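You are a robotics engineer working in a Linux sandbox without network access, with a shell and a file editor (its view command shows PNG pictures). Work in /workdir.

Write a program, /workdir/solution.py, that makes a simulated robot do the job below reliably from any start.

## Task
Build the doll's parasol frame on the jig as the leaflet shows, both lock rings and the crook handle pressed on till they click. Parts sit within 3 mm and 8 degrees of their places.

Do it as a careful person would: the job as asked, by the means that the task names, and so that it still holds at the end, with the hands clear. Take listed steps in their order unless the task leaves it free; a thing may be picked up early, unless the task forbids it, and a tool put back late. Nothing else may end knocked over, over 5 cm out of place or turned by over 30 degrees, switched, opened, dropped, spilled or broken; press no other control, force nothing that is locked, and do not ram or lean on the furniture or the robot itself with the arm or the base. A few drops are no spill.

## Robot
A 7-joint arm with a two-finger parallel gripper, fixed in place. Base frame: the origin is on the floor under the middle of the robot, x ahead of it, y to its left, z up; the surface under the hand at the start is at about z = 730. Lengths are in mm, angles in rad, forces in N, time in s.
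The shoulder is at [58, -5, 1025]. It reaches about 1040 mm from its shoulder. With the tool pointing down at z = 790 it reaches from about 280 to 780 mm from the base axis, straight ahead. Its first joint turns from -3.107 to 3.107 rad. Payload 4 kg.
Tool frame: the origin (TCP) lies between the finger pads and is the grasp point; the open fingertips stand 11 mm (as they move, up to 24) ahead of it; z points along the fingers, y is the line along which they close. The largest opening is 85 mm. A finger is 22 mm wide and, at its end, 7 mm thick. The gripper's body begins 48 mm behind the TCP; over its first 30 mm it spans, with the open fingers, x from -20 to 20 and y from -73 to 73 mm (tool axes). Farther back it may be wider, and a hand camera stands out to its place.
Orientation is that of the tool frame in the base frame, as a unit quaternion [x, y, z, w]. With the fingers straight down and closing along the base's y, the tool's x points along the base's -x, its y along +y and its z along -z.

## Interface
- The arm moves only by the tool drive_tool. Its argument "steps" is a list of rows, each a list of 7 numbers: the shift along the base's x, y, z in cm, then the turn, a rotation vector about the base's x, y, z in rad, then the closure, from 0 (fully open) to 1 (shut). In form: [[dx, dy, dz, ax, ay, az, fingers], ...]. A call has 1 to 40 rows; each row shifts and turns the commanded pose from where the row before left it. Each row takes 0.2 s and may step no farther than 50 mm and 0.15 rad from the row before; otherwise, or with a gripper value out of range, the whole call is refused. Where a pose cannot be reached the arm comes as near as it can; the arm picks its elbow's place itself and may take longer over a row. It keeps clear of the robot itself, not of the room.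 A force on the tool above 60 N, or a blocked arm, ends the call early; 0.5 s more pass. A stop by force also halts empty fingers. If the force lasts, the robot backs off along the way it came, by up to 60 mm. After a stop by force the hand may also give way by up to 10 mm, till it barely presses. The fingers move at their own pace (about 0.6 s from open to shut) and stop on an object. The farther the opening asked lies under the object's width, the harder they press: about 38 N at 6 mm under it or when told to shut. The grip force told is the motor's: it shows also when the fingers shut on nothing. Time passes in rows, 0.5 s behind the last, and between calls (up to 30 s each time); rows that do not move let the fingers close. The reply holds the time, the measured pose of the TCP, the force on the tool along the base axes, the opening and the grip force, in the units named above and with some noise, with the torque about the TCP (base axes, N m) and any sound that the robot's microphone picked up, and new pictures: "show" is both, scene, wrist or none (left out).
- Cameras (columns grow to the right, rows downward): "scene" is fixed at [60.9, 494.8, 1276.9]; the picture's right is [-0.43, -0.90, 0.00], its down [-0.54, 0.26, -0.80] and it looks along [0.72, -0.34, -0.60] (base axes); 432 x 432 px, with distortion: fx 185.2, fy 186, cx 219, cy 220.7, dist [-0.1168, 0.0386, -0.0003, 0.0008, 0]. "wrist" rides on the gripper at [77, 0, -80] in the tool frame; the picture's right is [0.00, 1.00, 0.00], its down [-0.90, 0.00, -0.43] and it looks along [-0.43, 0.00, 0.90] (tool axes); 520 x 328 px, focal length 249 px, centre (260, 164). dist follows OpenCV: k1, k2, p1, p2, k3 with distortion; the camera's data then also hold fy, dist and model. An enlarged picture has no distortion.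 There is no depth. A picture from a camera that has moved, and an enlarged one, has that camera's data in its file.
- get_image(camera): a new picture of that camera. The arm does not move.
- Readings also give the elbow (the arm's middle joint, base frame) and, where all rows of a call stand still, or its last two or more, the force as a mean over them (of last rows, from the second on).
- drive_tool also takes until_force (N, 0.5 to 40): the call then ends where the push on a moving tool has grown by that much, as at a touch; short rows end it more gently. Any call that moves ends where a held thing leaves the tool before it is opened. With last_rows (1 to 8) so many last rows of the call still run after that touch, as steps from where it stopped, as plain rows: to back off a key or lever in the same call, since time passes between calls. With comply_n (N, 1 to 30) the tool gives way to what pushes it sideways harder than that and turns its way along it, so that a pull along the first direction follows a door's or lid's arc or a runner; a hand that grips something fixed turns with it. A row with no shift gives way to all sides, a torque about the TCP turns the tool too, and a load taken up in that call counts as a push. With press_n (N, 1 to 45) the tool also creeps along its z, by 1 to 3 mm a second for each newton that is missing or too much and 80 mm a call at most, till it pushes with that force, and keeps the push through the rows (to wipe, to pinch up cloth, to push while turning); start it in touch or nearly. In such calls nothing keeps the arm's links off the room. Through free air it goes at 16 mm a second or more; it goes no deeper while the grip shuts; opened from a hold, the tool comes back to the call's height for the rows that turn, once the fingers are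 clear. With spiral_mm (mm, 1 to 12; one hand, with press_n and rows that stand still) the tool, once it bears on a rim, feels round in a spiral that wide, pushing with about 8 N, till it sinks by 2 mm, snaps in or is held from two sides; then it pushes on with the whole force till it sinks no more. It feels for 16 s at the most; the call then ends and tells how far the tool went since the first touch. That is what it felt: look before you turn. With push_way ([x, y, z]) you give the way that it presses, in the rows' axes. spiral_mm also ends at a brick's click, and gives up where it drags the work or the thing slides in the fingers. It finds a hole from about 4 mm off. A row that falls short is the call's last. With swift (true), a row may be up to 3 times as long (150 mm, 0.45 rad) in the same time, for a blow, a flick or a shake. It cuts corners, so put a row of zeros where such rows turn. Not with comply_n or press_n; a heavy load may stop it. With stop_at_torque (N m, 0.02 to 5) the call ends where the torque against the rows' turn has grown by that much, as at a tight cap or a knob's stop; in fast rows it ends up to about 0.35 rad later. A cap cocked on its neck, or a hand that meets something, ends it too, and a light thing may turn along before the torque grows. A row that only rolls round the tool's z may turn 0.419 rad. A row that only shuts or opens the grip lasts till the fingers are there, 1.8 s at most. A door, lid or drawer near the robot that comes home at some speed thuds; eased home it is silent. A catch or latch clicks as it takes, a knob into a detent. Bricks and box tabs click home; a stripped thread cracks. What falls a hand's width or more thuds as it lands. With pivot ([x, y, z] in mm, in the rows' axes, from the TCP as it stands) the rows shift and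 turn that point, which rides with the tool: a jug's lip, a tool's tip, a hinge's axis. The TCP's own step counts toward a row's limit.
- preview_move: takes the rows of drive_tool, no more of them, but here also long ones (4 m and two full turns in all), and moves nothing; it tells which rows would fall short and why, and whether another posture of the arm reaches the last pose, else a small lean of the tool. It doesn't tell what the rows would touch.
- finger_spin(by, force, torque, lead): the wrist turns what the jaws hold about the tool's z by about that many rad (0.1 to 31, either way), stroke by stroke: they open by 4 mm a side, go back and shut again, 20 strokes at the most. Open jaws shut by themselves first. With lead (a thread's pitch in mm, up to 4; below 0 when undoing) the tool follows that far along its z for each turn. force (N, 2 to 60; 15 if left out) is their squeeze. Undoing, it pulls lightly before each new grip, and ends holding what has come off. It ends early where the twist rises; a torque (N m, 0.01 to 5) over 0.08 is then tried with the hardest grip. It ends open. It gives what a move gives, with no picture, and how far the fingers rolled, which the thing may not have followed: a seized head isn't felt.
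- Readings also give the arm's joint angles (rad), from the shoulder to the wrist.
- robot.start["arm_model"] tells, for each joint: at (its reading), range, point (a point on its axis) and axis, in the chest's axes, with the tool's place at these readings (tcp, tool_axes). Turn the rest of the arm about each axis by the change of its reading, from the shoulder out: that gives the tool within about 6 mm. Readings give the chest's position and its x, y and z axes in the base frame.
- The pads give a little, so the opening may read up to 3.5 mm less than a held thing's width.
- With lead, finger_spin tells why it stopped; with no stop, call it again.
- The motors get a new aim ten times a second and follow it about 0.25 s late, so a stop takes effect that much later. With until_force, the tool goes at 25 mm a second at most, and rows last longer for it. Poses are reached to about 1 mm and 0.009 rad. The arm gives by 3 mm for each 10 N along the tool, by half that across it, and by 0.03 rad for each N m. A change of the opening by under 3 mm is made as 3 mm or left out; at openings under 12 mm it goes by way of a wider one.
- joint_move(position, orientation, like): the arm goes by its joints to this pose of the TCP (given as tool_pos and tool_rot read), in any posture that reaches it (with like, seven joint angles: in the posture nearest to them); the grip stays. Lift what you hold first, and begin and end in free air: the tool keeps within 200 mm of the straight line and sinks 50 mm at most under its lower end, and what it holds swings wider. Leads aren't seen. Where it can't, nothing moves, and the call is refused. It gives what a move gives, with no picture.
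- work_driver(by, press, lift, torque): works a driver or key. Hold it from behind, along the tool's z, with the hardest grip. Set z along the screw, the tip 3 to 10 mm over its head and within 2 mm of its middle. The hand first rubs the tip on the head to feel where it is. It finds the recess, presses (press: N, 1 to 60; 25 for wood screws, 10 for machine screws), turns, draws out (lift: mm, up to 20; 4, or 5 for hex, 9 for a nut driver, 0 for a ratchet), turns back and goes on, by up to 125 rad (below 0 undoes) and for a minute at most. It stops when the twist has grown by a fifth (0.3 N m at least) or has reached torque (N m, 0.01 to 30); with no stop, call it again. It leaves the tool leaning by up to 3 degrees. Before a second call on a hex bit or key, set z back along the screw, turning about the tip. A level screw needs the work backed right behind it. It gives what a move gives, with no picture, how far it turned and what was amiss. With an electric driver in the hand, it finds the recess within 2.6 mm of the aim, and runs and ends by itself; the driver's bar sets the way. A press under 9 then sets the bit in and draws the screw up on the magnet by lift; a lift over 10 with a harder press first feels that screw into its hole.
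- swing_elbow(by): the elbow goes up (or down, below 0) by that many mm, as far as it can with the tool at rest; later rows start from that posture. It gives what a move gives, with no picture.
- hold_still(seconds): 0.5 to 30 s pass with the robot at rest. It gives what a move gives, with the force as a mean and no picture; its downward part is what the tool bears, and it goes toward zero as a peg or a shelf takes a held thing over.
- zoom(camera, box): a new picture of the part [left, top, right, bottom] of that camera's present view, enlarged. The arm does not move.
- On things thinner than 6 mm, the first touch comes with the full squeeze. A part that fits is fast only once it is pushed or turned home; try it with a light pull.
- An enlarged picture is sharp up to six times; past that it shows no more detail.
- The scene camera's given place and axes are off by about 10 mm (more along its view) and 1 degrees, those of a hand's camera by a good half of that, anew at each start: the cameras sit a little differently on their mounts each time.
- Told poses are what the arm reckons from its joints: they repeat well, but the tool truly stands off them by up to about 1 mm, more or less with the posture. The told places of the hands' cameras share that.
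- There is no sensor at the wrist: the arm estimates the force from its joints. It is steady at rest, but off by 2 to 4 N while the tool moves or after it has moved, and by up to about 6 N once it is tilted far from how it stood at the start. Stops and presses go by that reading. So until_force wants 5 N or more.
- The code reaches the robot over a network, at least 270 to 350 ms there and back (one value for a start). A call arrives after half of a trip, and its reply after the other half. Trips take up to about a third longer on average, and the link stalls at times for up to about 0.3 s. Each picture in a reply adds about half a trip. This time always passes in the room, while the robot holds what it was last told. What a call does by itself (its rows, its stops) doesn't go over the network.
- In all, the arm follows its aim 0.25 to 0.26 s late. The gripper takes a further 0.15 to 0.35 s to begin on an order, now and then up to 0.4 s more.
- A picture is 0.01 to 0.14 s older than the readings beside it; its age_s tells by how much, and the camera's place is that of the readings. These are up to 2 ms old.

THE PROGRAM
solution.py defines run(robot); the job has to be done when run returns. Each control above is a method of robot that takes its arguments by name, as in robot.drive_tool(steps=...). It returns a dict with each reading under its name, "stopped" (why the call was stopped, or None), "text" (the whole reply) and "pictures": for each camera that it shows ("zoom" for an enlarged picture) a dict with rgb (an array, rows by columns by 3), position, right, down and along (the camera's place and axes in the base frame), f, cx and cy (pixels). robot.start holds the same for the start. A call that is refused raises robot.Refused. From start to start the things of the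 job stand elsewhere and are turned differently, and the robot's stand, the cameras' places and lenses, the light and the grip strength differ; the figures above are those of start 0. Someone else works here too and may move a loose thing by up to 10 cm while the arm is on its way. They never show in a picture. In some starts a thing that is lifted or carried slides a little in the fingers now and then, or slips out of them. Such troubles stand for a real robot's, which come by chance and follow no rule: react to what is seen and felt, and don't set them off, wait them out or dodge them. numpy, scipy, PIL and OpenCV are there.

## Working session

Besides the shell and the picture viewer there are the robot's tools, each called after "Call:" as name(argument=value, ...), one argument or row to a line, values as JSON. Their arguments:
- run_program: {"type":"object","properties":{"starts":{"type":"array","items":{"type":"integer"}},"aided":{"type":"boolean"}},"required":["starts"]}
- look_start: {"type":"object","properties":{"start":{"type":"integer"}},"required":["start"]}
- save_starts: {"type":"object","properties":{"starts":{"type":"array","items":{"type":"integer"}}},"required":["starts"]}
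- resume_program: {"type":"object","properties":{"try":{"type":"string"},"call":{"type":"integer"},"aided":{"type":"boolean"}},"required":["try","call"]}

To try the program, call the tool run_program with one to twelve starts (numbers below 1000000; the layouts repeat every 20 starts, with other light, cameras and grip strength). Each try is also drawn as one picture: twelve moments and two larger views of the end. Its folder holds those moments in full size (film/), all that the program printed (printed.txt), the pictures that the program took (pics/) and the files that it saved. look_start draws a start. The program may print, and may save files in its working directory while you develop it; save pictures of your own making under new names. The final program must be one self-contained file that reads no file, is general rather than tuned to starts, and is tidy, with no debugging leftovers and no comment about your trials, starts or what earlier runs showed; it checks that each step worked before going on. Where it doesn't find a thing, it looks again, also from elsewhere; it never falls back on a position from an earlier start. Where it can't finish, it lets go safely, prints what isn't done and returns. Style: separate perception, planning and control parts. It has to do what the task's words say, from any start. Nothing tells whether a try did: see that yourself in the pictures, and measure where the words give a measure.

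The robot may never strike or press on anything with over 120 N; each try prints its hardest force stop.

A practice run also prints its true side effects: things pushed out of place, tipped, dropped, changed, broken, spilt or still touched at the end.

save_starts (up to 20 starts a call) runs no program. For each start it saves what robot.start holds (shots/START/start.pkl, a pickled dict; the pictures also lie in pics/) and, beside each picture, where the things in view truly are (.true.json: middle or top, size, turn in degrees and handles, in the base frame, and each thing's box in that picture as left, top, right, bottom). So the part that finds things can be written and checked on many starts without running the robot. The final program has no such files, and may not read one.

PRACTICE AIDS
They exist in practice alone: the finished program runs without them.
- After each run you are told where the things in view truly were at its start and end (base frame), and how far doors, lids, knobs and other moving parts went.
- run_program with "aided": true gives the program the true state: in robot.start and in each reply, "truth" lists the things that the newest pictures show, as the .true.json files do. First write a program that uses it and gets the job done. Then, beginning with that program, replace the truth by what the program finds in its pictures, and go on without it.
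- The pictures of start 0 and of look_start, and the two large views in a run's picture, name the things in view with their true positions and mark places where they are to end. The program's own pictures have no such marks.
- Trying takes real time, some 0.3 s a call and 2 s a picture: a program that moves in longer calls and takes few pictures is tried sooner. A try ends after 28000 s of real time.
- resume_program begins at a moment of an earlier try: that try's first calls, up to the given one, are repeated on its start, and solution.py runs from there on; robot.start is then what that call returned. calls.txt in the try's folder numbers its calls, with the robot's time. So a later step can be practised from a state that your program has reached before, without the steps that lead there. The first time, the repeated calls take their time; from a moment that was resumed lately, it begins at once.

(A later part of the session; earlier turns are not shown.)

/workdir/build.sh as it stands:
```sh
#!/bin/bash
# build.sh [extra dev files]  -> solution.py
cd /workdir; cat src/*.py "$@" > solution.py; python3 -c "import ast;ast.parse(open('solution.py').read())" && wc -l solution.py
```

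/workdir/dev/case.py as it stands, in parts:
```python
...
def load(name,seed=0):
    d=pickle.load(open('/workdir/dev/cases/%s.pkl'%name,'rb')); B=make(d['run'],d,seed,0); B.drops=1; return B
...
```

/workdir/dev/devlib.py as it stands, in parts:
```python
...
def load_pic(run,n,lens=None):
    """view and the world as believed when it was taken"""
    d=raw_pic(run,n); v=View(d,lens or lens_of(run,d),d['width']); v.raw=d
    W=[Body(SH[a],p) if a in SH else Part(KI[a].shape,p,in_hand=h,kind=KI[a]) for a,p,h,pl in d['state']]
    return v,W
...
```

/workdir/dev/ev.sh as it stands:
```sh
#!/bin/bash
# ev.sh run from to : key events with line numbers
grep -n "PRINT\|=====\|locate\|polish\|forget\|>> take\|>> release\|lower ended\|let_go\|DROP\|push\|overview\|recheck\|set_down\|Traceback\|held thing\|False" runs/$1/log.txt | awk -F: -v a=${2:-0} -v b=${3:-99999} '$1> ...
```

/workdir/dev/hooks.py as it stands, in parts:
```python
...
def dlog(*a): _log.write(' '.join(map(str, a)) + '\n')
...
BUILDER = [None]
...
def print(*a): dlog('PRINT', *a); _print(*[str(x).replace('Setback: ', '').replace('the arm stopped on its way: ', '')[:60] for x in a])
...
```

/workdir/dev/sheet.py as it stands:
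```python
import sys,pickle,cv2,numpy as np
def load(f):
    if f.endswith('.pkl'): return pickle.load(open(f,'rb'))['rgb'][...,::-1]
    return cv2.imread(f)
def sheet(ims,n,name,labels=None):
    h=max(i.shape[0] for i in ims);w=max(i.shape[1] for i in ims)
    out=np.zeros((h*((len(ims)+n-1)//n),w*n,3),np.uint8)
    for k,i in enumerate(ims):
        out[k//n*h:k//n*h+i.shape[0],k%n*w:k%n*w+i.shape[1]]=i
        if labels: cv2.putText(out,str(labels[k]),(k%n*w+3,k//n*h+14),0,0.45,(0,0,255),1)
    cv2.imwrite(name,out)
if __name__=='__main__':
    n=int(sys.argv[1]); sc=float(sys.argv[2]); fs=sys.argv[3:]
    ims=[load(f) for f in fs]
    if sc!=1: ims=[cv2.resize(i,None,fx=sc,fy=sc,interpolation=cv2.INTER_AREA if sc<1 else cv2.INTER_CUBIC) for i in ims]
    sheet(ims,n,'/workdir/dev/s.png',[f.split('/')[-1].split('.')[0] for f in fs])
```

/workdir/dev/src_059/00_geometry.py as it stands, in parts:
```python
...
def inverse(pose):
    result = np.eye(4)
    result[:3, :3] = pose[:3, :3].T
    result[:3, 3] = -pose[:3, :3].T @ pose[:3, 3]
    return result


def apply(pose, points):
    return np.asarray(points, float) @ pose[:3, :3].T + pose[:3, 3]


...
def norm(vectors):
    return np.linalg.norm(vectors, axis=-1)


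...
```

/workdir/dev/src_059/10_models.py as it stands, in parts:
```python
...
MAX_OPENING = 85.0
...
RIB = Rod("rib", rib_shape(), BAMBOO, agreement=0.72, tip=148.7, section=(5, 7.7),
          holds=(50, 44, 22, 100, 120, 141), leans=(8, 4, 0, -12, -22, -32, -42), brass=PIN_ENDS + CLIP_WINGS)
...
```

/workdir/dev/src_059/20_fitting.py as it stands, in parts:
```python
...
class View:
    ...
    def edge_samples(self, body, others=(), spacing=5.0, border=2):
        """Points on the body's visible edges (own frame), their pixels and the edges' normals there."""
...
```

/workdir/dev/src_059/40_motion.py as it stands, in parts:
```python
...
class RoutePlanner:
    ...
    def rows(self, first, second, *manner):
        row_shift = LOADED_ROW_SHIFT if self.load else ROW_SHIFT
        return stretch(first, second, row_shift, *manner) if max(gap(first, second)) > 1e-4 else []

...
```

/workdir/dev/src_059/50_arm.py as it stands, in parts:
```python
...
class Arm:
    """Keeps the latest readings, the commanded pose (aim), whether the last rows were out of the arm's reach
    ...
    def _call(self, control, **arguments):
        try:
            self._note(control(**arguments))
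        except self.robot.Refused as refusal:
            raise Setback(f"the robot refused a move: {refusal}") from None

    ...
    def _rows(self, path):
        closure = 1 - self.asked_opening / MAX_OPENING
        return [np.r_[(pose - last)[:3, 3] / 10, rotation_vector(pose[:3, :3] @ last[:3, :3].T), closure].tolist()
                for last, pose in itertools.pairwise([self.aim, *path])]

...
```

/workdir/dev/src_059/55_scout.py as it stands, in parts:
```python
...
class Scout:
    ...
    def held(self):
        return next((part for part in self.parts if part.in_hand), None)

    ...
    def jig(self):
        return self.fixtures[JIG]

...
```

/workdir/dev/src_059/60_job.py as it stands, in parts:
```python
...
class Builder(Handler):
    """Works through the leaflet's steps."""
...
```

View /workdir/dev/ends.png

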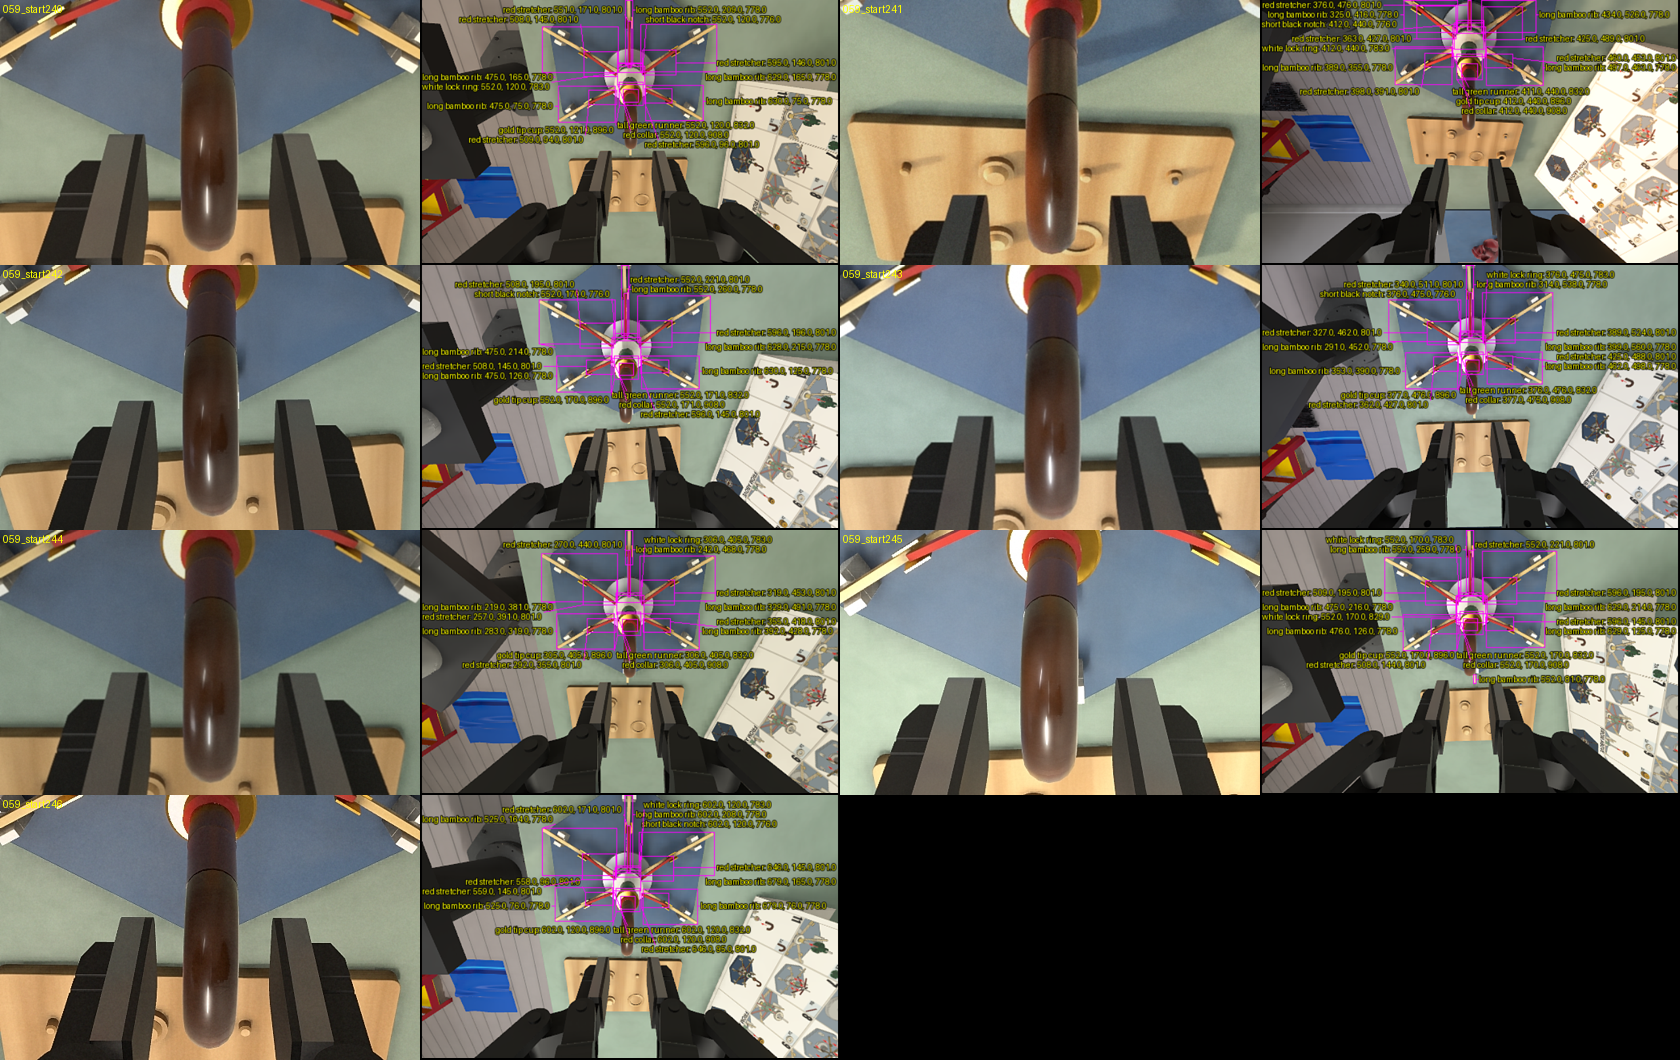

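```bash
cd /workdir; cat dev/drop2.py; cat src/50_arm.py
```

```text
# ---------------- dev: forced drops while lowering ----------------
_lower2 = Builder.lower; _DROPPED = set(); _RNG = [None]; _NEG = set()
def _dlower(self, tool, tight=(), past=2.0):
    if _RNG[0] is None: _RNG[0] = np.random.default_rng(int(abs(self.jig.pose[0, 3] * 1000)))
    rng = _RNG[0]; step = self.left[0]
    if self.held and tight and step not in _DROPPED:
        _DROPPED.add(step)
        if not isinstance(step.kind, Rod) or rng.random() < 0.25:
            arm = self.arm; h = arm.aim[2, 3] - tool[2, 3]
            to = h * rng.choice([1, rng.uniform(0.1, 1)])
            arm.move(raised(tool, h), 10)
            arm.drive(along([arm.aim, raised(tool, to)], 3)[1:] + [raised(tool, to)], until_force=TOUCH)
            dlog('PRINT FORCED DROP %s at %.0f of %.0f' % (step.kind.name, to, h))
            asked = arm.asked_opening
            arm.set_opening(self.grip.width + 5); arm.drive([arm.aim] * 2); arm.set_opening(asked); arm.gripping = True
            arm.slipped = True
            self.check_hold()
    return _lower2(self, tool, tight, past)
Builder.lower = _dlower
_fetch2 = Builder.fetch
def _dfetch(self, step):
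    if not isinstance(step.kind, Rod) and step not in _NEG:
        _NEG.add(step)
        p = self.examine(Part(step.kind.shape, self.goals(step)[0], kind=step.kind), True)
        dlog('PRINT NEGATIVE %s %s' % (step.kind.name, 'none' if p is None else 'FALSE POSITIVE %s' % p.middle))
    return _fetch2(self, step)
Builder.fetch = _dfetch


# ======================================================================================
# Control: the arm, its gripper and its camera
# ======================================================================================

class Setback(Exception):
    """A step did not go as planned; it may be tried again."""


class Impasse(Exception):
    """The job can't go on."""


class Arm:
    """Keeps the latest readings, the commanded pose (aim), whether the last rows were out of the arm's reach
    (cramped), and whether a push fit has been heard to click home."""

    def __init__(self, robot):
        self.robot = robot
        self.lens = Lens()
        self.asked_opening, self.gripping = MAX_OPENING, False
        self.clicked, self.cramped = False, False
        self._note(robot.start)
        self.aim = self.pose
        self.lens.note(self.pose, robot.start["pictures"]["wrist"])

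    def _note(self, reply):
        self.reply = reply
        self.pose = shift(*reply["tool_pos"])
        self.pose[:3, :3] = Rotation.from_quat(reply["tool_rot"]).as_matrix()
        self.joints = np.array(reply["joint angles"], float)
        self.opening = float(reply["width"])
        self.heard = re.findall(r"\w+", " ".join(re.findall(r"^heard:(.*)", reply.get("text", ""), re.MULTILINE)))
        for sound in self.heard:
            self.clicked = sound in ("snap", "click") or (self.clicked and sound != "pop")
        self.slipped = "left the tool" in (reply.get("stopped") or "")

    def _call(self, control, **arguments):
        try:
            self._note(control(**arguments))
        except self.robot.Refused as refusal:
            raise Setback(f"the robot refused a move: {refusal}") from None

    def drive(self, path, **options):
        """Drives a row to each pose of the path. Returns why it stopped short, if it did."""
        for first in range(0, len(path), 40):
            piece = path[first:first + 40]
            self._call(self.robot.drive_tool, steps=self._rows(piece), **options)
            self.cramped = "out of reach" in self.reply["text"]
            if self.reply["stopped"] or self.cramped:
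                self.aim = self.pose
                return self.reply["stopped"] or "out of reach"
            self.aim = piece[-1]
        return None

    def _rows(self, path):
        closure = 1 - self.asked_opening / MAX_OPENING
        return [np.r_[(pose - last)[:3, 3] / 10, rotation_vector(pose[:3, :3] @ last[:3, :3].T), closure].tolist()
                for last, pose in itertools.pairwise([self.aim, *path])]

    def can_drive(self, path):
        return "short" not in self.robot.preview_move(steps=self._rows(path))["text"]

    def move(self, goal, row_shift=ROW_SHIFT):
        """Goes straight to a pose through free air."""
        stopped = self.drive(stretch(self.aim, goal, row_shift))
        if stopped:
            raise Setback(f"the arm stopped on its way: {stopped}")

    def follow(self, route):
        """Goes along a route. Tells whether it got through; it doesn't if the robot refuses the change of posture."""
        stopped = self.drive(route.first)
        if route.swap and not stopped:
            pose, like = route.swap
            place, quaternion = pose[:3, 3].tolist(), Rotation.from_matrix(pose[:3, :3]).as_quat().tolist()
            try:
                self._note(self.robot.joint_move(position=place, orientation=quaternion, like=like.tolist()))
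            except self.robot.Refused:
                return False
            stopped = self.reply["stopped"]
            self.aim = self.pose if stopped else pose
            stopped = stopped or self.drive(route.last)
        if stopped:
            raise Setback(f"the arm stopped on its way: {stopped}")
        return True

    def centre_elbow(self, allowed):
        """Swings the elbow up if it stands farther out to a side than allowed, and the forearm isn't twisted."""
        if elbow_offset(*forward(self.joints[None])[::2])[0] > allowed and abs(self.joints[4]) < TWISTED:
            self._call(self.robot.swing_elbow, by=300)

    def ask_opening(self, opening):
        """Has the fingers go to this opening during the next rows."""
        self.asked_opening, self.gripping = min(opening, MAX_OPENING), False

    def set_opening(self, opening):
        self.ask_opening(opening)
        self.drive([self.aim])

    def squeeze(self, width):
        """Grips a thing of this width with full force, yet so that the fingers won't shut far should it slip out."""
        self.set_opening(max(width - 9, 0))
        self.gripping = True

    def picture(self, points=None, margin=6.0):
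        """A picture from the hand's camera, enlarged to show these points with a margin (mm) round them."""
        box = None if points is None else self._box(np.atleast_2d(points), margin)
        reply = self.robot.get_image(camera="wrist") if box is None else self.robot.zoom(camera="wrist", box=box)
        picture = reply["pictures"]["wrist" if box is None else "zoom"]
        self.lens.note(self.pose, picture)
        view = View(picture, self.lens, self.opening)
        drift = twist_between(self.aim, view.tool)
        self.aim = nudged(self.aim, np.clip(norm(drift[:3]) / 4, 0.5, 1) * drift)
        return view

    def _box(self, points, margin):
        whole = self.robot.start["pictures"]["wrist"]
        size = np.array(whole["rgb"].shape[1::-1], float)
        local = apply(inverse(self.aim @ self.lens.told @ self.lens.pose), points)
        depth = np.maximum(local[:, 2:], 30)
        pixels = [whole["cx"], whole["cy"]] + whole["f"] * local[:, :2] / depth
        low = np.clip((pixels - margin * whole["f"] / depth).min(0), 0, size)
        high = np.clip((pixels + margin * whole["f"] / depth).max(0), 0, size)
        share = max(((high - low) / size).max() / 1.1, 1 / 6.6)
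        if share > 0.85:
            return None
        corner = np.clip((low + high - share * size) / 2, 0, (1 - share) * size)
        return [int(value) for value in (*corner, *(corner + share * size))]
```

```bash
cd /workdir && cat > dev/drop3.py <<'E'

# ---------------- dev: forced drops while carrying ----------------
_take3 = Builder.take; _drive3 = Arm.drive; _DUE = [None]; _RNG3 = [None]; _COUNT = {}
def _dtake(self, part, way):
    if _RNG3[0] is None: _RNG3[0] = np.random.default_rng(int(abs(self.jig.pose[0, 3] * 1000)))
    _DUE[0] = None
    r = _take3(self, part, way)
    p = 0.12 if isinstance(part.kind, Rod) else 0.33
    if _RNG3[0].random() < p and _COUNT.get(part.kind.name, 0) < 2 and sum(_COUNT.values()) < 6:
        _DUE[0] = self.arm.reply['time'] + _RNG3[0].uniform(0.5, 9)
    return r
Builder.take = _dtake
def _ddrive(self, path, **options):
    B = BUILDER[0]
    if _DUE[0] is not None and B.held and not options and len(path) > 3:
        n = max(int((_DUE[0] - self.reply['time']) / 0.25), 1)
        if n < len(path) and n < 34:
            _DUE[0] = None; kind = B.held.kind; _COUNT[kind.name] = _COUNT.get(kind.name, 0) + 1
            piece = path[:n + 3]; rows = self._rows(piece)
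            for row in rows[n:]: row[6] = 1 - min(B.grip.width + 6, 85) / MAX_OPENING
            self._call(self.robot.drive_tool, steps=rows); self.aim = piece[-1]
            _drive3(self, [self.aim] * 2)
            dlog('PRINT FORCED DROP %s at %s' % (kind.name, self.pose[:3, 3].round()))
            self.slipped = True
            return 'forced: the held thing left the tool'
    return _drive3(self, path, **options)
Arm.drive = _ddrive
E
./build.sh dev/hooks.py dev/drop3.py
```

```text
3035 solution.py
```

Call:
run_program(
  starts=[247,248,249,250,251,253],
  aided=true,
)

```text
start 247: the program ran to its end; ended at 1091 s after 440 calls; force stops 0; side effects: none; picture: runs/060_start247/film.png
truly, at the start (base frame, mm): short black notch middle [515.0, 98.0, 750.0], turned 95.0 degrees; yellow stop sleeve middle [597.0, 275.0, 753.0], turned -37.0 degrees; tall green runner middle [575.0, 47.0, 759.0], turned 136.0 degrees; gold tip cup middle [725.0, 215.0, 743.0], turned -117.0 degrees; red collar middle [639.0, 331.0, 751.0], turned -37.0 degrees; long bamboo rib middle [164.0, 744.0, 760.0], turned 45.0 degrees; red stretcher middle [67.0, 645.0, 755.0], turned 45.0 degrees; long bamboo rib middle [188.0, 720.0, 760.0], turned 45.0 degrees; red stretcher middle [91.0, 621.0, 755.0], turned 45.0 degrees; long bamboo rib middle [213.0, 696.0, 760.0], turned 45.0 degrees; red stretcher middle [115.0, 598.0, 755.0], turned 45.0 degrees; long bamboo rib middle [237.0, 673.0, 760.0], turned 45.0 degrees; red stretcher middle [140.0, 574.0, 755.0], turned 45.0 degrees; long bamboo rib middle [261.0, 649.0, 760.0], turned 45.0 degrees; red stretcher middle [164.0, 550.0, 755.0], turned 45.0 degrees; long bamboo rib middle [285.0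, 625.0, 760.0], turned 45.0 degrees
truly, at the end (base frame, mm): short black notch middle [412.0, 440.0, 776.0], turned 15.0 degrees; tall green runner middle [412.0, 440.0, 832.0], turned -165.0 degrees; gold tip cup middle [411.0, 440.0, 896.0], turned -18.0 degrees; red collar middle [412.0, 440.0, 908.0], turned -2.0 degrees; long bamboo rib middle [389.0, 355.0, 778.0], turned -105.0 degrees; red stretcher middle [398.0, 392.0, 801.0], turned -105.0 degrees; long bamboo rib middle [325.0, 416.0, 778.0], turned -165.0 degrees; red stretcher middle [363.0, 427.0, 801.0], turned -165.0 degrees; long bamboo rib middle [348.0, 503.0, 778.0], turned 135.0 degrees; red stretcher middle [375.0, 475.0, 801.0], turned 135.0 degrees; long bamboo rib middle [435.0, 527.0, 778.0], turned 75.0 degrees; red stretcher middle [424.0, 489.0, 801.0], turned 75.0 degrees; long bamboo rib middle [498.0, 464.0, 778.0], turned 15.0 degrees; red stretcher middle [461.0, 453.0, 801.0], turned 15.0 degrees; white lock ring middle [412.0, 440.0, 783.0], turned -29.0 degrees; white lock ring middle [412.0, 440.0, 829.0], turned 136.0 degrees
forced: the held thing left the tool
forced: the held thing left the tool
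forced: the held thing left the tool
The frame is built.

start 248: the program ran to its end; ended at 894 s after 383 calls; force stops 0; side effects: none; picture: runs/060_start248/film.png
truly, at the start (base frame, mm): short black notch middle [391.0, -94.0, 749.0], turned 14.0 degrees; yellow stop sleeve middle [589.0, -75.0, 753.0], turned -89.0 degrees; tall green runner middle [395.0, -172.0, 759.0], turned -174.0 degrees; gold tip cup middle [467.0, -249.0, 736.0], turned -139.0 degrees; red collar middle [659.0, -74.0, 751.0], turned -89.0 degrees; long bamboo rib middle [585.0, 566.0, 760.0], turned 4.0 degrees; red stretcher middle [447.0, 558.0, 755.0], turned 4.0 degrees; long bamboo rib middle [587.0, 533.0, 760.0], turned 4.0 degrees; red stretcher middle [449.0, 524.0, 755.0], turned 4.0 degrees; long bamboo rib middle [589.0, 499.0, 760.0], turned 4.0 degrees; red stretcher middle [451.0, 490.0, 755.0], turned 4.0 degrees; long bamboo rib middle [592.0, 465.0, 760.0], turned 4.0 degrees; red stretcher middle [453.0, 456.0, 755.0], turned 4.0 degrees; long bamboo rib middle [594.0, 431.0, 760.0], turned 4.0 degrees; red stretcher middle [455.0, 422.0, 755.0], turned 4.0 degrees; long bamboo rib middle [596.0, 397.0, 760.0], turned 4.0 degrees
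truly, at the end (base frame, mm): short black notch middle [552.0, 170.0, 776.0], turned 91.0 degrees; tall green runner middle [552.0, 170.0, 832.0], turned -30.0 degrees; gold tip cup middle [552.0, 170.0, 896.0], turned 16.0 degrees; red collar middle [552.0, 171.0, 908.0], turned -60.0 degrees; long bamboo rib middle [475.0, 126.0, 778.0], turned -150.0 degrees; red stretcher middle [508.0, 145.0, 801.0], turned -150.0 degrees; long bamboo rib middle [476.0, 214.0, 778.0], turned 150.0 degrees; red stretcher middle [508.0, 196.0, 801.0], turned 150.0 degrees; long bamboo rib middle [552.0, 258.0, 778.0], turned 90.0 degrees; red stretcher middle [552.0, 221.0, 801.0], turned 90.0 degrees; long bamboo rib middle [628.0, 214.0, 778.0], turned 30.0 degrees; red stretcher middle [596.0, 195.0, 801.0], turned 30.0 degrees; long bamboo rib middle [629.0, 126.0, 778.0], turned -30.0 degrees; red stretcher middle [596.0, 145.0, 801.0], turned -30.0 degrees; long bamboo rib middle [552.0, 82.0, 778.0], turned -90.0 degrees; white lock ring middle [552.0, 170.0, 783.0], turned -76.0 degrees
forced: the held thing left the tool
The frame is built.

start 249: the program ran to its end; ended at 969 s after 407 calls; force stops 0; side effects: none; picture: runs/060_start249/film.png
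truly, at the start (base frame, mm): short black notch middle [442.0, -73.0, 754.0], turned -90.0 degrees; yellow stop sleeve middle [582.0, -73.0, 753.0], turned -90.0 degrees; tall green runner middle [442.0, -236.0, 752.0], turned 33.0 degrees; gold tip cup middle [373.0, -148.0, 736.0], turned 105.0 degrees; red collar middle [652.0, -73.0, 751.0], turned -90.0 degrees; long bamboo rib middle [598.0, 589.0, 760.0], turned 3.0 degrees; red stretcher middle [459.0, 583.0, 755.0], turned 3.0 degrees; long bamboo rib middle [600.0, 555.0, 760.0], turned 3.0 degrees; red stretcher middle [461.0, 549.0, 755.0], turned 3.0 degrees; long bamboo rib middle [601.0, 521.0, 760.0], turned 3.0 degrees; red stretcher middle [462.0, 515.0, 755.0], turned 3.0 degrees; long bamboo rib middle [603.0, 487.0, 760.0], turned 3.0 degrees; red stretcher middle [464.0, 481.0, 755.0], turned 3.0 degrees; long bamboo rib middle [604.0, 453.0, 760.0], turned 3.0 degrees; red stretcher middle [466.0, 447.0, 755.0], turned 3.0 degrees; long bamboo rib middle [606.0, 419.0, 760.0], turned 3.0 degrees
truly, at the end (base frame, mm): tall green runner middle [552.0, 170.0, 832.0], turned 92.0 degrees; gold tip cup middle [552.0, 170.0, 896.0], turned -170.0 degrees; red collar middle [552.0, 170.0, 908.0], turned -45.0 degrees; long bamboo rib middle [475.0, 126.0, 778.0], turned -150.0 degrees; red stretcher middle [509.0, 145.0, 801.0], turned -150.0 degrees; long bamboo rib middle [476.0, 214.0, 778.0], turned 150.0 degrees; red stretcher middle [509.0, 195.0, 801.0], turned 150.0 degrees; long bamboo rib middle [552.0, 259.0, 778.0], turned 90.0 degrees; red stretcher middle [552.0, 221.0, 801.0], turned 90.0 degrees; long bamboo rib middle [629.0, 215.0, 778.0], turned 30.0 degrees; red stretcher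 middle [596.0, 195.0, 801.0], turned 30.0 degrees; long bamboo rib middle [629.0, 126.0, 778.0], turned -30.0 degrees; red stretcher middle [596.0, 145.0, 801.0], turned -30.0 degrees; long bamboo rib middle [553.0, 81.0, 778.0], turned -90.0 degrees; red stretcher middle [553.0, 120.0, 801.0], turned -90.0 degrees; white lock ring middle [552.0, 170.0, 783.0], turned -61.0 degrees
forced: the held thing left the tool
forced: the held thing left the tool
The frame is built.

start 250: the program ran to its end; ended at 1629 s after 647 calls; force stops 0; side effects: none; picture: runs/060_start250/film.png
truly, at the start (base frame, mm): short black notch middle [442.0, -73.0, 754.0], turned -90.0 degrees; yellow stop sleeve middle [582.0, -73.0, 753.0], turned -90.0 degrees; tall green runner middle [533.0, -241.0, 752.0], turned -85.0 degrees; red collar middle [652.0, -73.0, 751.0], turned -90.0 degrees; long bamboo rib middle [601.0, 573.0, 760.0], turned -7.0 degrees; red stretcher middle [463.0, 589.0, 755.0], turned -7.0 degrees; long bamboo rib middle [597.0, 540.0, 760.0], turned -7.0 degrees; red stretcher middle [460.0, 555.0, 755.0], turned -7.0 degrees; long bamboo rib middle [593.0, 506.0, 760.0], turned -7.0 degrees; red stretcher middle [456.0, 522.0, 755.0], turned -7.0 degrees; long bamboo rib middle [590.0, 472.0, 760.0], turned -7.0 degrees; red stretcher middle [452.0, 488.0, 755.0], turned -7.0 degrees; long bamboo rib middle [586.0, 438.0, 760.0], turned -7.0 degrees; red stretcher middle [448.0, 454.0, 755.0], turned -7.0 degrees; long bamboo rib middle [582.0, 405.0, 760.0], turned -7.0 degrees; red stretcher middle [444.0, 420.0, 755.0], turned -7.0 degrees
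truly, at the end (base frame, mm): short black notch middle [552.0, 170.0, 776.0], turned -31.0 degrees; tall green runner middle [552.0, 170.0, 832.0], turned -30.0 degrees; gold tip cup middle [552.0, 170.0, 896.0], turned -134.0 degrees; red collar middle [552.0, 170.0, 908.0], turned -62.0 degrees; long bamboo rib middle [475.0, 126.0, 778.0], turned -150.0 degrees; red stretcher middle [508.0, 145.0, 801.0], turned -150.0 degrees; long bamboo rib middle [475.0, 215.0, 778.0], turned 150.0 degrees; red stretcher middle [508.0, 196.0, 801.0], turned 150.0 degrees; long bamboo rib middle [552.0, 258.0, 778.0], turned 90.0 degrees; red stretcher middle [552.0, 221.0, 801.0], turned 90.0 degrees; long bamboo rib middle [629.0, 215.0, 778.0], turned 30.0 degrees; red stretcher middle [595.0, 195.0, 801.0], turned 31.0 degrees; long bamboo rib middle [630.0, 126.0, 778.0], turned -30.0 degrees; red stretcher middle [596.0, 145.0, 801.0], turned -29.0 degrees; long bamboo rib middle [553.0, 82.0, 778.0], turned -90.0 degrees; white lock ring middle [552.0, 170.0, 783.0], turned -75.0 degrees
forced: the held thing left the tool
the notch wouldn't go into its place
forced: the held thing left the tool
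forced: the held thing left the tool
the rib had no good place to rest
stopped in row 5: the held thing left the tool; the commande
forced: the held thing left the tool
forced: the held thing left the tool
forced: the held thing left the tool
The frame is built.

start 251: the program ran to its end; ended at 1315 s after 513 calls; force stops 0; side effects: none; picture: runs/060_start251/film.png
truly, at the start (base frame, mm): short black notch middle [454.0, 74.0, 742.0], turned -135.0 degrees; yellow stop sleeve middle [499.0, 325.0, 753.0], turned -45.0 degrees; tall green runner middle [575.0, 176.0, 752.0], turned -115.0 degrees; gold tip cup middle [598.0, 247.0, 748.0], turned -150.0 degrees; red collar middle [548.0, 374.0, 751.0], turned -45.0 degrees; long bamboo rib middle [74.0, 822.0, 760.0], turned 37.0 degrees; red stretcher middle [-37.0, 739.0, 755.0], turned 37.0 degrees; long bamboo rib middle [94.0, 795.0, 760.0], turned 37.0 degrees; red stretcher middle [-17.0, 712.0, 755.0], turned 37.0 degrees; long bamboo rib middle [114.0, 768.0, 760.0], turned 37.0 degrees; red stretcher middle [3.0, 684.0, 755.0], turned 37.0 degrees; long bamboo rib middle [135.0, 740.0, 760.0], turned 37.0 degrees; red stretcher middle [24.0, 657.0, 755.0], turned 37.0 degrees; long bamboo rib middle [155.0, 713.0, 760.0], turned 37.0 degrees; red stretcher middle [44.0, 630.0, 755.0], turned 37.0 degrees; long bamboo rib middle [175.0, 686.0, 760.0], turned 37.0 degrees
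truly, at the end (base frame, mm): tall green runner middle [305.0, 475.0, 832.0], turned -45.0 degrees; gold tip cup middle [306.0, 475.0, 896.0], turned -103.0 degrees; red collar middle [306.0, 475.0, 908.0], turned -31.0 degrees; long bamboo rib middle [282.0, 389.0, 778.0], turned -105.0 degrees; red stretcher middle [292.0, 427.0, 801.0], turned -105.0 degrees; long bamboo rib middle [219.0, 451.0, 778.0], turned -165.0 degrees; red stretcher middle [257.0, 462.0, 801.0], turned -165.0 degrees; long bamboo rib middle [243.0, 538.0, 778.0], turned 135.0 degrees; red stretcher middle [270.0, 511.0, 801.0], turned 135.0 degrees; long bamboo rib middle [329.0, 561.0, 778.0], turned 75.0 degrees; red stretcher middle [319.0, 523.0, 801.0], turned 75.0 degrees; long bamboo rib middle [391.0, 499.0, 778.0], turned 15.0 degrees; red stretcher middle [354.0, 488.0, 801.0], turned 15.0 degrees; long bamboo rib middle [368.0, 412.0, 778.0], turned -45.0 degrees; red stretcher middle [341.0, 439.0, 801.0], turned -46.0 degrees; white lock ring middle [306.0, 475.0, 783.0], turned -30.0 degrees
forced: the held thing left the tool
forced: the held thing left the tool
stopped in row 10: the held thing left the tool; the command
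the crook handle slipped out of the fingers
The frame is built.

start 253: the program ran to its end; ended at 1747 s after 644 calls; force stops 0; side effects: frame runner on the floor; picture: runs/060_start253/film.png
truly, at the start (base frame, mm): short black notch middle [442.0, -73.0, 754.0], turned -90.0 degrees; yellow stop sleeve middle [582.0, -73.0, 753.0], turned -90.0 degrees; tall green runner middle [555.0, -233.0, 752.0], turned -32.0 degrees; gold tip cup middle [675.0, -247.0, 736.0], turned -117.0 degrees; red collar middle [652.0, -73.0, 751.0], turned -90.0 degrees; long bamboo rib middle [587.0, 560.0, 760.0], turned -4.0 degrees; red stretcher middle [448.0, 571.0, 755.0], turned -4.0 degrees; long bamboo rib middle [584.0, 527.0, 760.0], turned -4.0 degrees; red stretcher middle [446.0, 537.0, 755.0], turned -4.0 degrees; long bamboo rib middle [582.0, 493.0, 760.0], turned -4.0 degrees; red stretcher middle [443.0, 503.0, 755.0], turned -4.0 degrees; long bamboo rib middle [579.0, 459.0, 760.0], turned -4.0 degrees; red stretcher middle [441.0, 469.0, 755.0], turned -4.0 degrees; long bamboo rib middle [577.0, 425.0, 760.0], turned -4.0 degrees; red stretcher middle [438.0, 435.0, 755.0], turned -4.0 degrees; long bamboo rib middle [574.0, 391.0, 760.0], turned -4.0 degrees
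truly, at the end (base frame, mm): short black notch middle [552.0, 170.0, 776.0], turned -30.0 degrees; yellow stop sleeve middle [553.0, 170.0, 799.0], turned 18.0 degrees; gold tip cup middle [675.0, -247.0, 736.0], turned -117.0 degrees; red collar middle [652.0, -73.0, 751.0], turned -90.0 degrees; long bamboo rib middle [475.0, 125.0, 778.0], turned -150.0 degrees; long bamboo rib middle [475.0, 214.0, 778.0], turned 150.0 degrees; red stretcher middle [446.0, 537.0, 755.0], turned -4.0 degrees; long bamboo rib middle [552.0, 259.0, 778.0], turned 90.0 degrees; red stretcher middle [443.0, 503.0, 755.0], turned -4.0 degrees; long bamboo rib middle [630.0, 216.0, 778.0], turned 30.0 degrees; red stretcher middle [441.0, 469.0, 755.0], turned -4.0 degrees; long bamboo rib middle [629.0, 125.0, 778.0], turned -30.0 degrees; red stretcher middle [438.0, 435.0, 755.0], turned -4.0 degrees; long bamboo rib middle [553.0, 82.0, 778.0], turned -90.0 degrees; red stretcher middle [436.0, 401.0, 755.0], turned -4.0 degrees; white lock ring middle [552.0, 170.0, 783.0], turned -60.0 degrees
forced: the held thing left the tool
forced: the held thing left the tool
forced: the held thing left the tool
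forced: the held thing left the tool
no runner is to be seen
no runner is to be seen
no runner is to be seen
no runner is to be seen
no runner is to be seen
no runner is to be seen
no runner is to be seen
Stopped: no runner is to be seen
Not done: runner, stretcher, stretcher, stretcher, stretcher
```

```bash
cd /workdir; grep -h "FORCED DROP" runs/060_start*/log.txt | tr '\n' ';' | sed 's/PRINT FORCED DROP//g; s/  */ /g'; echo; N=$(grep -n "FORCED DROP runner" runs/060_start253/log.txt | head -1 | cut -d: -f1); sed -n $((N-12)),$((N+3))p runs/060_start253/log.txt | grep -v joints | cut -c1-140; echo; W=130 dev/ev.sh 060_start250 1 330 | grep -v "lower ended -\|release" | head -50
```

```text
 runner at [400. 333. 890.]; runner at [424. 307. 985.]; collar at [497. 355. 926.]; runner at [618. 122. 993.]; rib at [572. 349. 815.]; rib at [567. 418. 800.]; notch at [553. 163. 963.]; notch at [ 458. -288. 821.]; rib at [613. 92. 860.]; lock ring at [528. -63. 860.]; tip cup at [ 694. -347. 789.]; tip cup at [457. 65. 820.]; notch at [335. 303. 819.]; rib at [232. 551. 816.]; crook handle at [309. 471. 967.]; notch at [458. 23. 820.]; lock ring at [549. 177. 804.]; sleeve at [717. 97. 820.]; sleeve at [636. 68. 821.]; runner at [536. 59. 965.];
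  #279 699.2s drive_tool9 up283  pos [ 545.6  164.6 1140.6] F [-2.5 -1.8  0.8] w 32.8  
  #280 708.7s joint_move  pos [ 555.  -215.2 1139.8] F [-1.8  0.2  1.5] w 32.8  
  #281 711.3s drive_tool9 up-18  pos [ 555.3 -214.7  814.9] F [-2.1  2.5  0.6] w 32.8  
  pic87 #282 zoom 2.5 view-aim [-0.56  0.25  0.05] q [-0.32  0.97 -0.55  1.64 -1.79 -1.32 -2.54]
fit90 take runner True d [-0.07 -0.32 -0.2  -0.02 -0.16 -0.02] | 1.12
  #283 713.2s drive_tool2 up-0  pos [ 555.2 -214.9  815.2] F [-2.2  2.4  0.6] w 32.8  
  #284 715.8s drive_tool9 up-5 {'until_force': 8.0} pos [ 555.5 -215.5  776.8] F [-1.8  1.7  1.9] w 32.8  
  #285 717.3s drive_tool1 up0  pos [ 555.7 -215.5  777.3] F [-1.8  2.   1.9] w 20.8  
  #286 719.3s drive_tool6 up38  pos [ 555.2 -215.3  815.2] F [-2.9  1.6 -0.7] w 20.8  
  #287 725.0s drive_tool22 up149  pos [535.6  59.3 965. ] F [-2.7 -0.9  1.5] w 26.9  
  #288 726.7s drive_tool2 up0  pos [535.6  59.3 965. ] F [-2.3 -0.6  1.3] w 12.0  heard: thud, thud
PRINT FORCED DROP runner at [536.  59. 965.]
!! put: the arm stopped on its way: forced: the held thing left the tool
PRINT Setback: the arm stopped on its way: forced: the held thing left the tool
>> recover 

1:overview 
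42:fit6 locate notch FOUND mid [443.47 -71.97 753.34] up [0 0 1] | 0.93/0.74/0* 0.93/0.73/0 0.93/0.73/0 0.58/0.41/45 0.57/0.38/44 
45:fit7 polish notch FOUND mid [443.66 -71.87 753.77] up [0 0 1] moved 0 | 0.96/0.71 rival 0.53/43 0.52/10
51:fit8 locate runner FOUND mid [534.74 -239.92 752.01] up [0 0 1] | 1.05/0.73/0* 1.05/0.73/0 0.72/0.44/10 0.71/0.40/8 0.66/0.35/7
54:fit9 polish runner FOUND mid [534.81 -239.81 752.03] up [0 0 1] moved 0 | 1.05/0.73 rival 0.70/4 0.67/7
60:fit10 locate tip cup FOUND mid [732.01 -115.53 736.6 ] up [0 -0.01 -1 ] | 0.86/0.69/0 0.86/0.69/0* 0.85/0.69/0 0.84/0.68/0 0.65
64:fit11 polish tip cup FOUND mid [731.85 -115.4 736.69] up [0 0 -1] moved 0 | 0.82/0.64 rival 0.65/33
65:= 0 notch
66:take notch at [444 -72 754] up [0 0 1] w 50.1 at [8 0 24] z [-0.69 0 -0.72] cost 2.6 waycost 0.3
76:PRINT FORCED DROP notch at [553 163 963]
78:PRINT the arm stopped on its way: forced: the held thing left the tool
80:forget notch [3 0 14]
94:fit16 polish notch none mid [552.65 172.2 776.86] up [0 -0.03 -1 ] moved 40 | 0.10/0.08 rival 0.10/8 0.09/15
117:fit25 locate notch FOUND mid [440.6 42.82 750.32] up [0.36 -0.01 0.93] | 1.05/0.72/0* 1.05/0.72/0 1.05/0.72/0 1.05/0.72/0 1.05
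120:fit26 polish notch FOUND mid [440.51 42.7 750.28] up [0.36 -0.01 0.93] moved 0 | 1.06/0.72 rival 0.62/9 0.61/43
121:= 0 notch
122:take notch at [441 43 750] up [0.36 -0.01 0.93] w 21.0 at [7 0 42] z [-0.62 0 -0.79] cost 1.8 waycost 0.3
135:set_down 
149:PRINT the notch wouldn't go into its place
159:= 0 notch
160:take notch at [450 -340 742] up [0 0 1] w 50.1 at [8 0 24] z [-0.69 0 -0.72] cost 2.6 waycost 0.5
173:PRINT FORCED DROP notch at [458 -288 821]
175:PRINT the arm stopped on its way: forced: the held thing left the tool
177:forget notch [3 0 14]
192:recheck 
197:fit40 polish crook handle FOUND mid [653.59 -163.08 772.63] up [-0.06 0 1 ] moved 2 | 0.95/0.70 rival 0.32/67
204:fit42 locate notch FOUND mid [453.47 -324.53 742.07] up [0 0 1] | 1.07/0.75/0* 1.07/0.75/0 1.07/0.75/0 1.07/0.74/0 0.63/0.32/1
207:fit43 polish notch FOUND mid [453.43 -324.37 742.06] up [0 0 1] moved 0 | 1.01/0.70 rival 0.60/43 0.59/7
208:= 0 notch
209:take notch at [453 -324 742] up [0 0 1] w 50.1 at [8 0 24] z [-0.69 0 -0.72] cost 2.6 waycost 0.2
225:<< lower ended 0.0 False
233:= 1 rib
234:take rib at [581 406 760] up [0 0 1] w 5.0 at [52 0 17] z [-0.07 0 -1 ] cost 0.0 waycost 0.4
249:<< lower ended 0.1 False
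257:= 2 rib
258:take rib at [585 440 760] up [0 0 1] w 5.0 at [52 0 17] z [-0.07 0 -1 ] cost 0.0 waycost 0.6
273:<< lower ended 0.6 False
281:= 3 rib
282:take rib at [589 474 760] up [0 0 1] w 5.0 at [52 0 17] z [-0.07 0 -1 ] cost 0.0 waycost 1.1
297:<< lower ended 0.2 False
305:= 4 rib
306:take rib at [593 508 760] up [0 0 1] w 5.0 at [95 0 19] z [0.21 0 -0.98] cost 1.2 waycost 1.2
321:<< lower ended 2.3 False
329:= 5 rib
330:take rib at [597 541 760] up [0 0 1] w 5.0 at [90 0 23] z [0.37 0 -0.93] cost 2.7 waycost 1.2
```

```bash
cd /workdir && sed -n '/^class RoutePlanner/,$p' src/40_motion.py
```

```text
class RoutePlanner:
    """Finds a free route to the first of the poses `work` that ends in a posture fit for them all."""

    def __init__(self, start, joints, work, obstacles, carried, chart):
        self.start, self.goal, self.work, self.joints = start, work[0], along(work, 60), np.array([joints], float)
        self.obstacles, self.carried, self.chart = obstacles, carried, chart
        self.load = next((body for body in carried if isinstance(body, Part)), None)
        self.easiest = work_strain(work)
        self.bearable = max(12.0, track(self.joints, [start])[1][0] + 2)

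    def best(self, may_swap):
        ends = self.start, self.goal
        for candidates in ((low_ways(*ends) if self.load else []) + plain_ways(*ends), scattered_ways(*ends)):
            ways = [(above, overs) for above, *overs in candidates
                    if self.free(self.start, above) and all(map(self.free, overs, [*overs[1:], self.goal]))]
            fallback = None
            for route, good in itertools.chain(self.by_rows(ways), self.by_joints(ways if may_swap else [])):
                if good:
                    return route
                fallback = fallback or route
            if fallback:
                return fallback
        return None

    def free(self, first, second, *manner):
        ends = [pose for pose in (first, second) if pose is self.start or pose is self.goal]
        needed = np.clip(0.7 * self.obstacles.room_on(ends, self.carried), 0.5, 12)
        path = stretch(first, second, 14, *manner, eased=False)
        return self.obstacles.room_on(path, self.carried, needed + 1, needed) >= needed

    def rows(self, first, second, *manner):
        row_shift = LOADED_ROW_SHIFT if self.load else ROW_SHIFT
        return stretch(first, second, row_shift, *manner) if max(gap(first, second)) > 1e-4 else []

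    def last_rows(self, overs):
        return [pose for leg in itertools.pairwise([*overs, self.goal]) for pose in self.rows(*leg)]

    def over_table(self, path):
        """Whether the load stays well away from the table's edge, as far as the path's ends allow."""
        if not self.load:
            return True
        middles = np.array([apply(pose @ self.load.pose, self.load.kind.middle) for pose in [self.start, *path]])
        depths = self.chart.inland(middles)
        return np.all(depths > np.minimum(min(depths[0], depths[-1]) - 15, SAFE_INLAND + (middles[:, 2] - TABLE_Z) / 2))

    def by_rows(self, ways):
        """Routes that keep the posture, and whether each ends in a good one. A low load is carried round things."""
        for (above, overs), bow, long_way in itertools.product(ways, (0, 50, -50, 100, -100, 160, -160), (False, True)):
            if (bow and not (self.load and above[2, 3] < LOW_CARRY)) or not self.free(above, overs[0], long_way, bow):
                continue
            path = self.rows(self.start, above) + self.rows(above, overs[0], long_way, bow) + self.last_rows(overs)
            if self.over_table(path):
                arrived, on_way = track(self.joints, path)
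                at_work = track(arrived, self.work)[1][0] if on_way[0] < self.bearable else UNUSABLE
                if at_work < max(self.easiest + 1.2, 6):
                    yield Route(path), at_work < self.easiest + 1.2

    def by_joints(self, ways):
        """Routes that change the posture in free air, and whether each ends in a good one.
        High above all things the empty hand may swing as it likes."""
        for above, (over, *later) in sorted(ways, key=lambda way: way[0][2, 3]):
            first, last, options = self.rows(self.start, above), self.last_rows([over, *later]), postures(over)
            risen, rising = track(self.joints, first)
            if rising[0] >= self.bearable or not len(options):
                continue
            options, aloft = track(options, [over])[0], not self.load and min(above[2, 3], over[2, 3]) > ALOFT
            strains = track(options, [over, *last, *self.work])[1]
            order = np.argsort(strains + 0.15 * np.abs(options - risen).max(1))
            sweeps = ((best, forward(np.linspace(risen[0], options[best], 40))[0])
                      for best in order if strains[best] < min(self.easiest + 8, UNUSABLE))
            for best, sweep in itertools.islice(filter(lambda option: aloft or is_direct(option[1]), sweeps), 3):
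                if aloft or self.obstacles.room_on(sweep, self.carried, 41, 40) >= 40:
                    yield Route(first, (over, options[best]), last), strains[best] < self.easiest + 2


def relaxing(pose, joints, obstacles, carried):
    """Short free paths from this pose; first those that rise, and on which the arm gets into an easier posture."""
    (model,), (jacobian,), _ = forward(joints[None])
    twists = np.random.default_rng(0).normal(0, (0.05, 0.05, 0.05, 0.25, 0.25, 0.25), (400, 6))
    ends = joints + twists @ np.linalg.pinv(jacobian).T
    ends = ends[np.abs(ends - joints).max(1) < 0.7]
    poses, jacobians, elbows = forward(ends)
    needed = np.clip(obstacles.room_on([pose], carried) - 0.5, 0, 5)
    for end in ends[np.argsort(strain(ends, poses, jacobians, elbows) - poses[:, 2, 3] / 50)[:150]]:
        path = list(forward(np.linspace(joints, end, 21)[1:])[0] @ inverse(model) @ pose)
        if obstacles.room_on(path, carried, needed + 1, needed) >= needed:
            yield path


def way_out(pose, obstacles, carried):
    """The lowest pose straight above this one at which the hand and its load are clear of all things."""
    for height in range(0, 260, 10):
        if obstacles.room_on([raised(pose, height)], carried, 4) >= 3:
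            return raised(pose, height)
    return raised(pose, 40)
```

```bash
cd /workdir && sed -n 122,140p runs/060_start250/log.txt | grep -v joints | cut -c1-160; echo ....; N=$(grep -n "no good place" runs/060_start250/log.txt | head -1 | cut -d: -f1); sed -n $((N-26)),$((N))p runs/060_start250/log.txt | grep -v "joints" | cut -c1-160
```

```text
>> take notch at [441.  43. 750.] up [ 0.36 -0.01  0.93] w 21.0 at [ 7.  0. 42.] z [-0.62 -0.   -0.79] cost 1.8 waycost 0.3
  #77 231.3s drive_tool22 up-1  pos [438.2  38.9 818.6] F [ 1.3  0.7 -2. ] w 32.8  
  pic34 #78 zoom 3.5 view-aim [ 0.78 -0.77  0.1 ] q [0.52 0.64 0.37 1.88 0.01 0.84 0.85]
fit27 take notch True d [-0.39 -0.13 -0.55  0.17  0.15  0.03] | 1.03
  #79 233.4s drive_tool2 up-0  pos [437.5  39.5 817.5] F [1.9 0.3 0.4] w 32.8  
  #80 236.0s drive_tool9 up-5 {'until_force': 8.0} pos [437.4  39.  780. ] F [ 1.4  1.3 -0.5] w 32.8  
  #81 237.5s drive_tool1 up0  pos [437.5  39.1 780.2] F [ 1.4  1.4 -0.4] w 20.8  
  #82 239.5s drive_tool6 up38  pos [437.6  38.7 818.6] F [ 1.1  1.9 -2. ] w 20.8  
  #83 247.2s drive_tool25 up171  pos [551.9 179.1 977.6] F [0.9 1.5 0.6] w 20.8  
  pic35 #84 zoom 3.2 view-aim [-0.34  0.12 -0.46] q [0.79 0.85 0.36 1.01 0.3  1.66 1.03]
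  best follow_in_hand notch 0.72 d [-4.52  0.48 -3.12  1.19 10.49 -0.1 ] | 0.72 0.72 0.19 0.72 0.22
fit28 sight notch 0.72 d [-0.    0.01 -0.    0.02  0.   -0.01] jig 0.72 d [ 0.18  0.06 -0.25  0.    0.    0.  ]
    in hand off grip [-0.    0.01 -0.    0.02  0.   -0.01]
>> set_down 
  #85 257.3s drive_tool38 up42  pos [ 451.2 -336.8  800.8] F [ 0.6  1.4 -1.4] w 20.8  
  pic36 #86 zoom 3.4 view-aim [ 0.48 -0.09 -0.02] q [-0.12  0.85  0.51  1.67  0.16  0.7   1.4 ]
  best follow_in_hand notch 0.77 d [ 0.1  -0.04 -0.02  0.03 -0.13 -0.01] | 0.77 0.77 0.77 0.77 0.77
fit29 sight notch 0.77 d [ 0.1  -0.04 -0.02  0.03 -0.12 -0.01] jig 0.00 d [0. 0. 0. 0. 0. 0.]
    in hand off grip [ 0.1  -0.04 -0.02  0.03 -0.12 -0.01]
....
fit90 polish rib FOUND mid [ 457.04 -108.45  749.87] up [-0. -0.  1.] moved 0 cpu 7.0 | 1.09/0.83 rival 0.99/154 0.99/154
>> take rib at [ 457. -108.  750.] up [-0. -0.  1.] w 5.0 at [131.   0.  19.] z [ 0.37 -0.   -0.93] cost 1.2 waycost 0.5
  #286 759.6s drive_tool18 up-1  pos [ 399.  -109.5  802.4] F [-1.1  0.5 -1.2] w 17.9  
  pic90 #287 zoom 2.4 view-aim [ 1.24 -0.14 -0.68] q [ 0.23  0.83  0.75  1.79 -0.43  1.1  -2.43]
fit91 take rib True d [ 0.37 -0.08  0.18 -0.1  -0.03  0.06] | 1.20 1.05 1.02 1.04 1.10
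  #288 761.8s drive_tool2 up1  pos [ 397.9 -109.5  802.3] F [-0.7  0.7 -2.4] w 17.9  
  #289 764.5s drive_tool9 up-5 {'until_force': 8.0} pos [ 397.  -109.2  764.3] F [-0.3 -0.5 -1.7] w 17.7  
  #290 765.9s drive_tool1 up0  pos [ 397.2 -109.2  764.6] F [-0.2 -0.4 -1.4] w 4.7  
  #291 768.0s drive_tool6 up38  pos [ 397.8 -110.   803.1] F [ 0.1  0.  -3.4] w 4.7  
  #292 770.3s swing_elbow {'by': 300} pos [ 397.5 -109.5  802.9] F [-1.6  0.6 -2.7] w 4.7  out of reach, approached as far as the arm can: row 1
  #293 779.0s drive_tool4 up57  pos [ 397.7 -109.8  860.1] F [ 0.2 -0.5 -3.1] w 4.7  
  #294 781.3s joint_move  pos [425.3 -21.  860.4] F [-0.6  0.8 -1.6] w 4.7  
  #295 783.6s drive_tool7 up-3  pos [425.3  98.7 815. ] F [ 0.6  0.9 -2.1] w 4.7  
  pic91 #296 zoom 1.3 view-aim [0.53 0.67 0.18] q [ 0.6   0.76  0.45  1.7  -0.21  1.12 -2.69]
  best follow_in_hand rib 0.66 d [ 2.8   0.15  7.02 -0.06 -1.64  0.12] | 0.52 0.66 0.29 0.53 0.28
fit92 sight rib 0.63 d [-0.05  0.    0.08 -0.03 -0.   -0.  ] jig 0.95 d [0.08 0.25 0.03 0.   0.   0.  ]
    in hand off grip [-0.05  0.    0.08 -0.03 -0.   -0.  ]
>> set_down 
>> let_go 
  #297 789.9s drive_tool20 up33  pos [ 449.3 -339.6  847.6] F [-0.5  1.5 -0.7] w 4.7  
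  #298 795.3s drive_tool23 up-4 {'until_force': 8.0} pos [ 449.3 -339.6  758.4] F [ 0.3  1.2 -0.3] w 4.7  
  #299 796.7s drive_tool1 up0  pos [ 449.3 -339.5  758. ] F [-0.1  0.7 -0.3] w 20.0  
>> forget rib [-54.  -0. -16.]
  #300 798.6s drive_tool5 up38  pos [ 449.3 -339.8  797.1] F [ 0.1  0.2 -1.3] w 20.0  
!! set_down: the rib had no good place to rest
```

```bash
cd /workdir/dev && cat > t67.py <<'E'
from devlib import *
tiles=[]
for run,n in (('060_start250',91),('058_start232',54)):
    v,W=load_pic(run,n)
    d=pickle.load(open(f'../runs/{run}/v{n:03d}.pkl','rb'))
    part=[b for b in W if b.in_hand][0]
    print(run,'cam in rib frame',apply(inverse(part.pose),v.mount[:3,3]).round(), 'grip',inverse(part.pose)[:3,3].round(1))
    tr=[t for t in d['truth'] if 'rib' in t.get('name','')]
    mid=apply(v.tool@part.pose,RIB.middle)
    t=min(tr,key=lambda t:norm(np.array(t['middle'])-mid)); print('model mid',mid.round(1),'true',t['middle'], 'diff in rib frame',((v.tool@part.pose)[:3,:3].T@(np.array(t['middle'])-mid)).round(1), t.get('size'))
    im=v.rgb[...,::-1].copy()
    pts,px,nn=v.edge_samples(part,[part],4)
    for p in np.round(px).astype(int): im[p[1],p[0]]=(0,255,0)
    tiles.append(im)
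cv2.imwrite('s.png',cv2.resize(np.hstack(tiles),None,fx=1.2,fy=1.2))
E
python3 t67.py
```

```text
060_start250 cam in rib frame [172.   0. 122.] grip [131.    0.   19.1]Traceback (most recent call last):
  File "/workdir/dev/t67.py", line 10, in <module>
    t=min(tr,key=lambda t:norm(np.array(t['middle'])-mid)); print('model mid',mid.round(1),'true',t['middle'], 'diff in rib frame',((v.tool@part.pose)[:3,:3].T@(np.array(t['middle'])-mid)).round(1), t.get('size'))
  File "/workdir/dev/t67.py", line 10, in <lambda>
    t=min(tr,key=lambda t:norm(np.array(t['middle'])-mid)); print('model mid',mid.round(1),'true',t['middle'], 'diff in rib frame',((v.tool@part.pose)[:3,:3].T@(np.array(t['middle'])-mid)).round(1), t.get('size'))
                                        ~^^^^^^^^^^
KeyError: 'middle'
```

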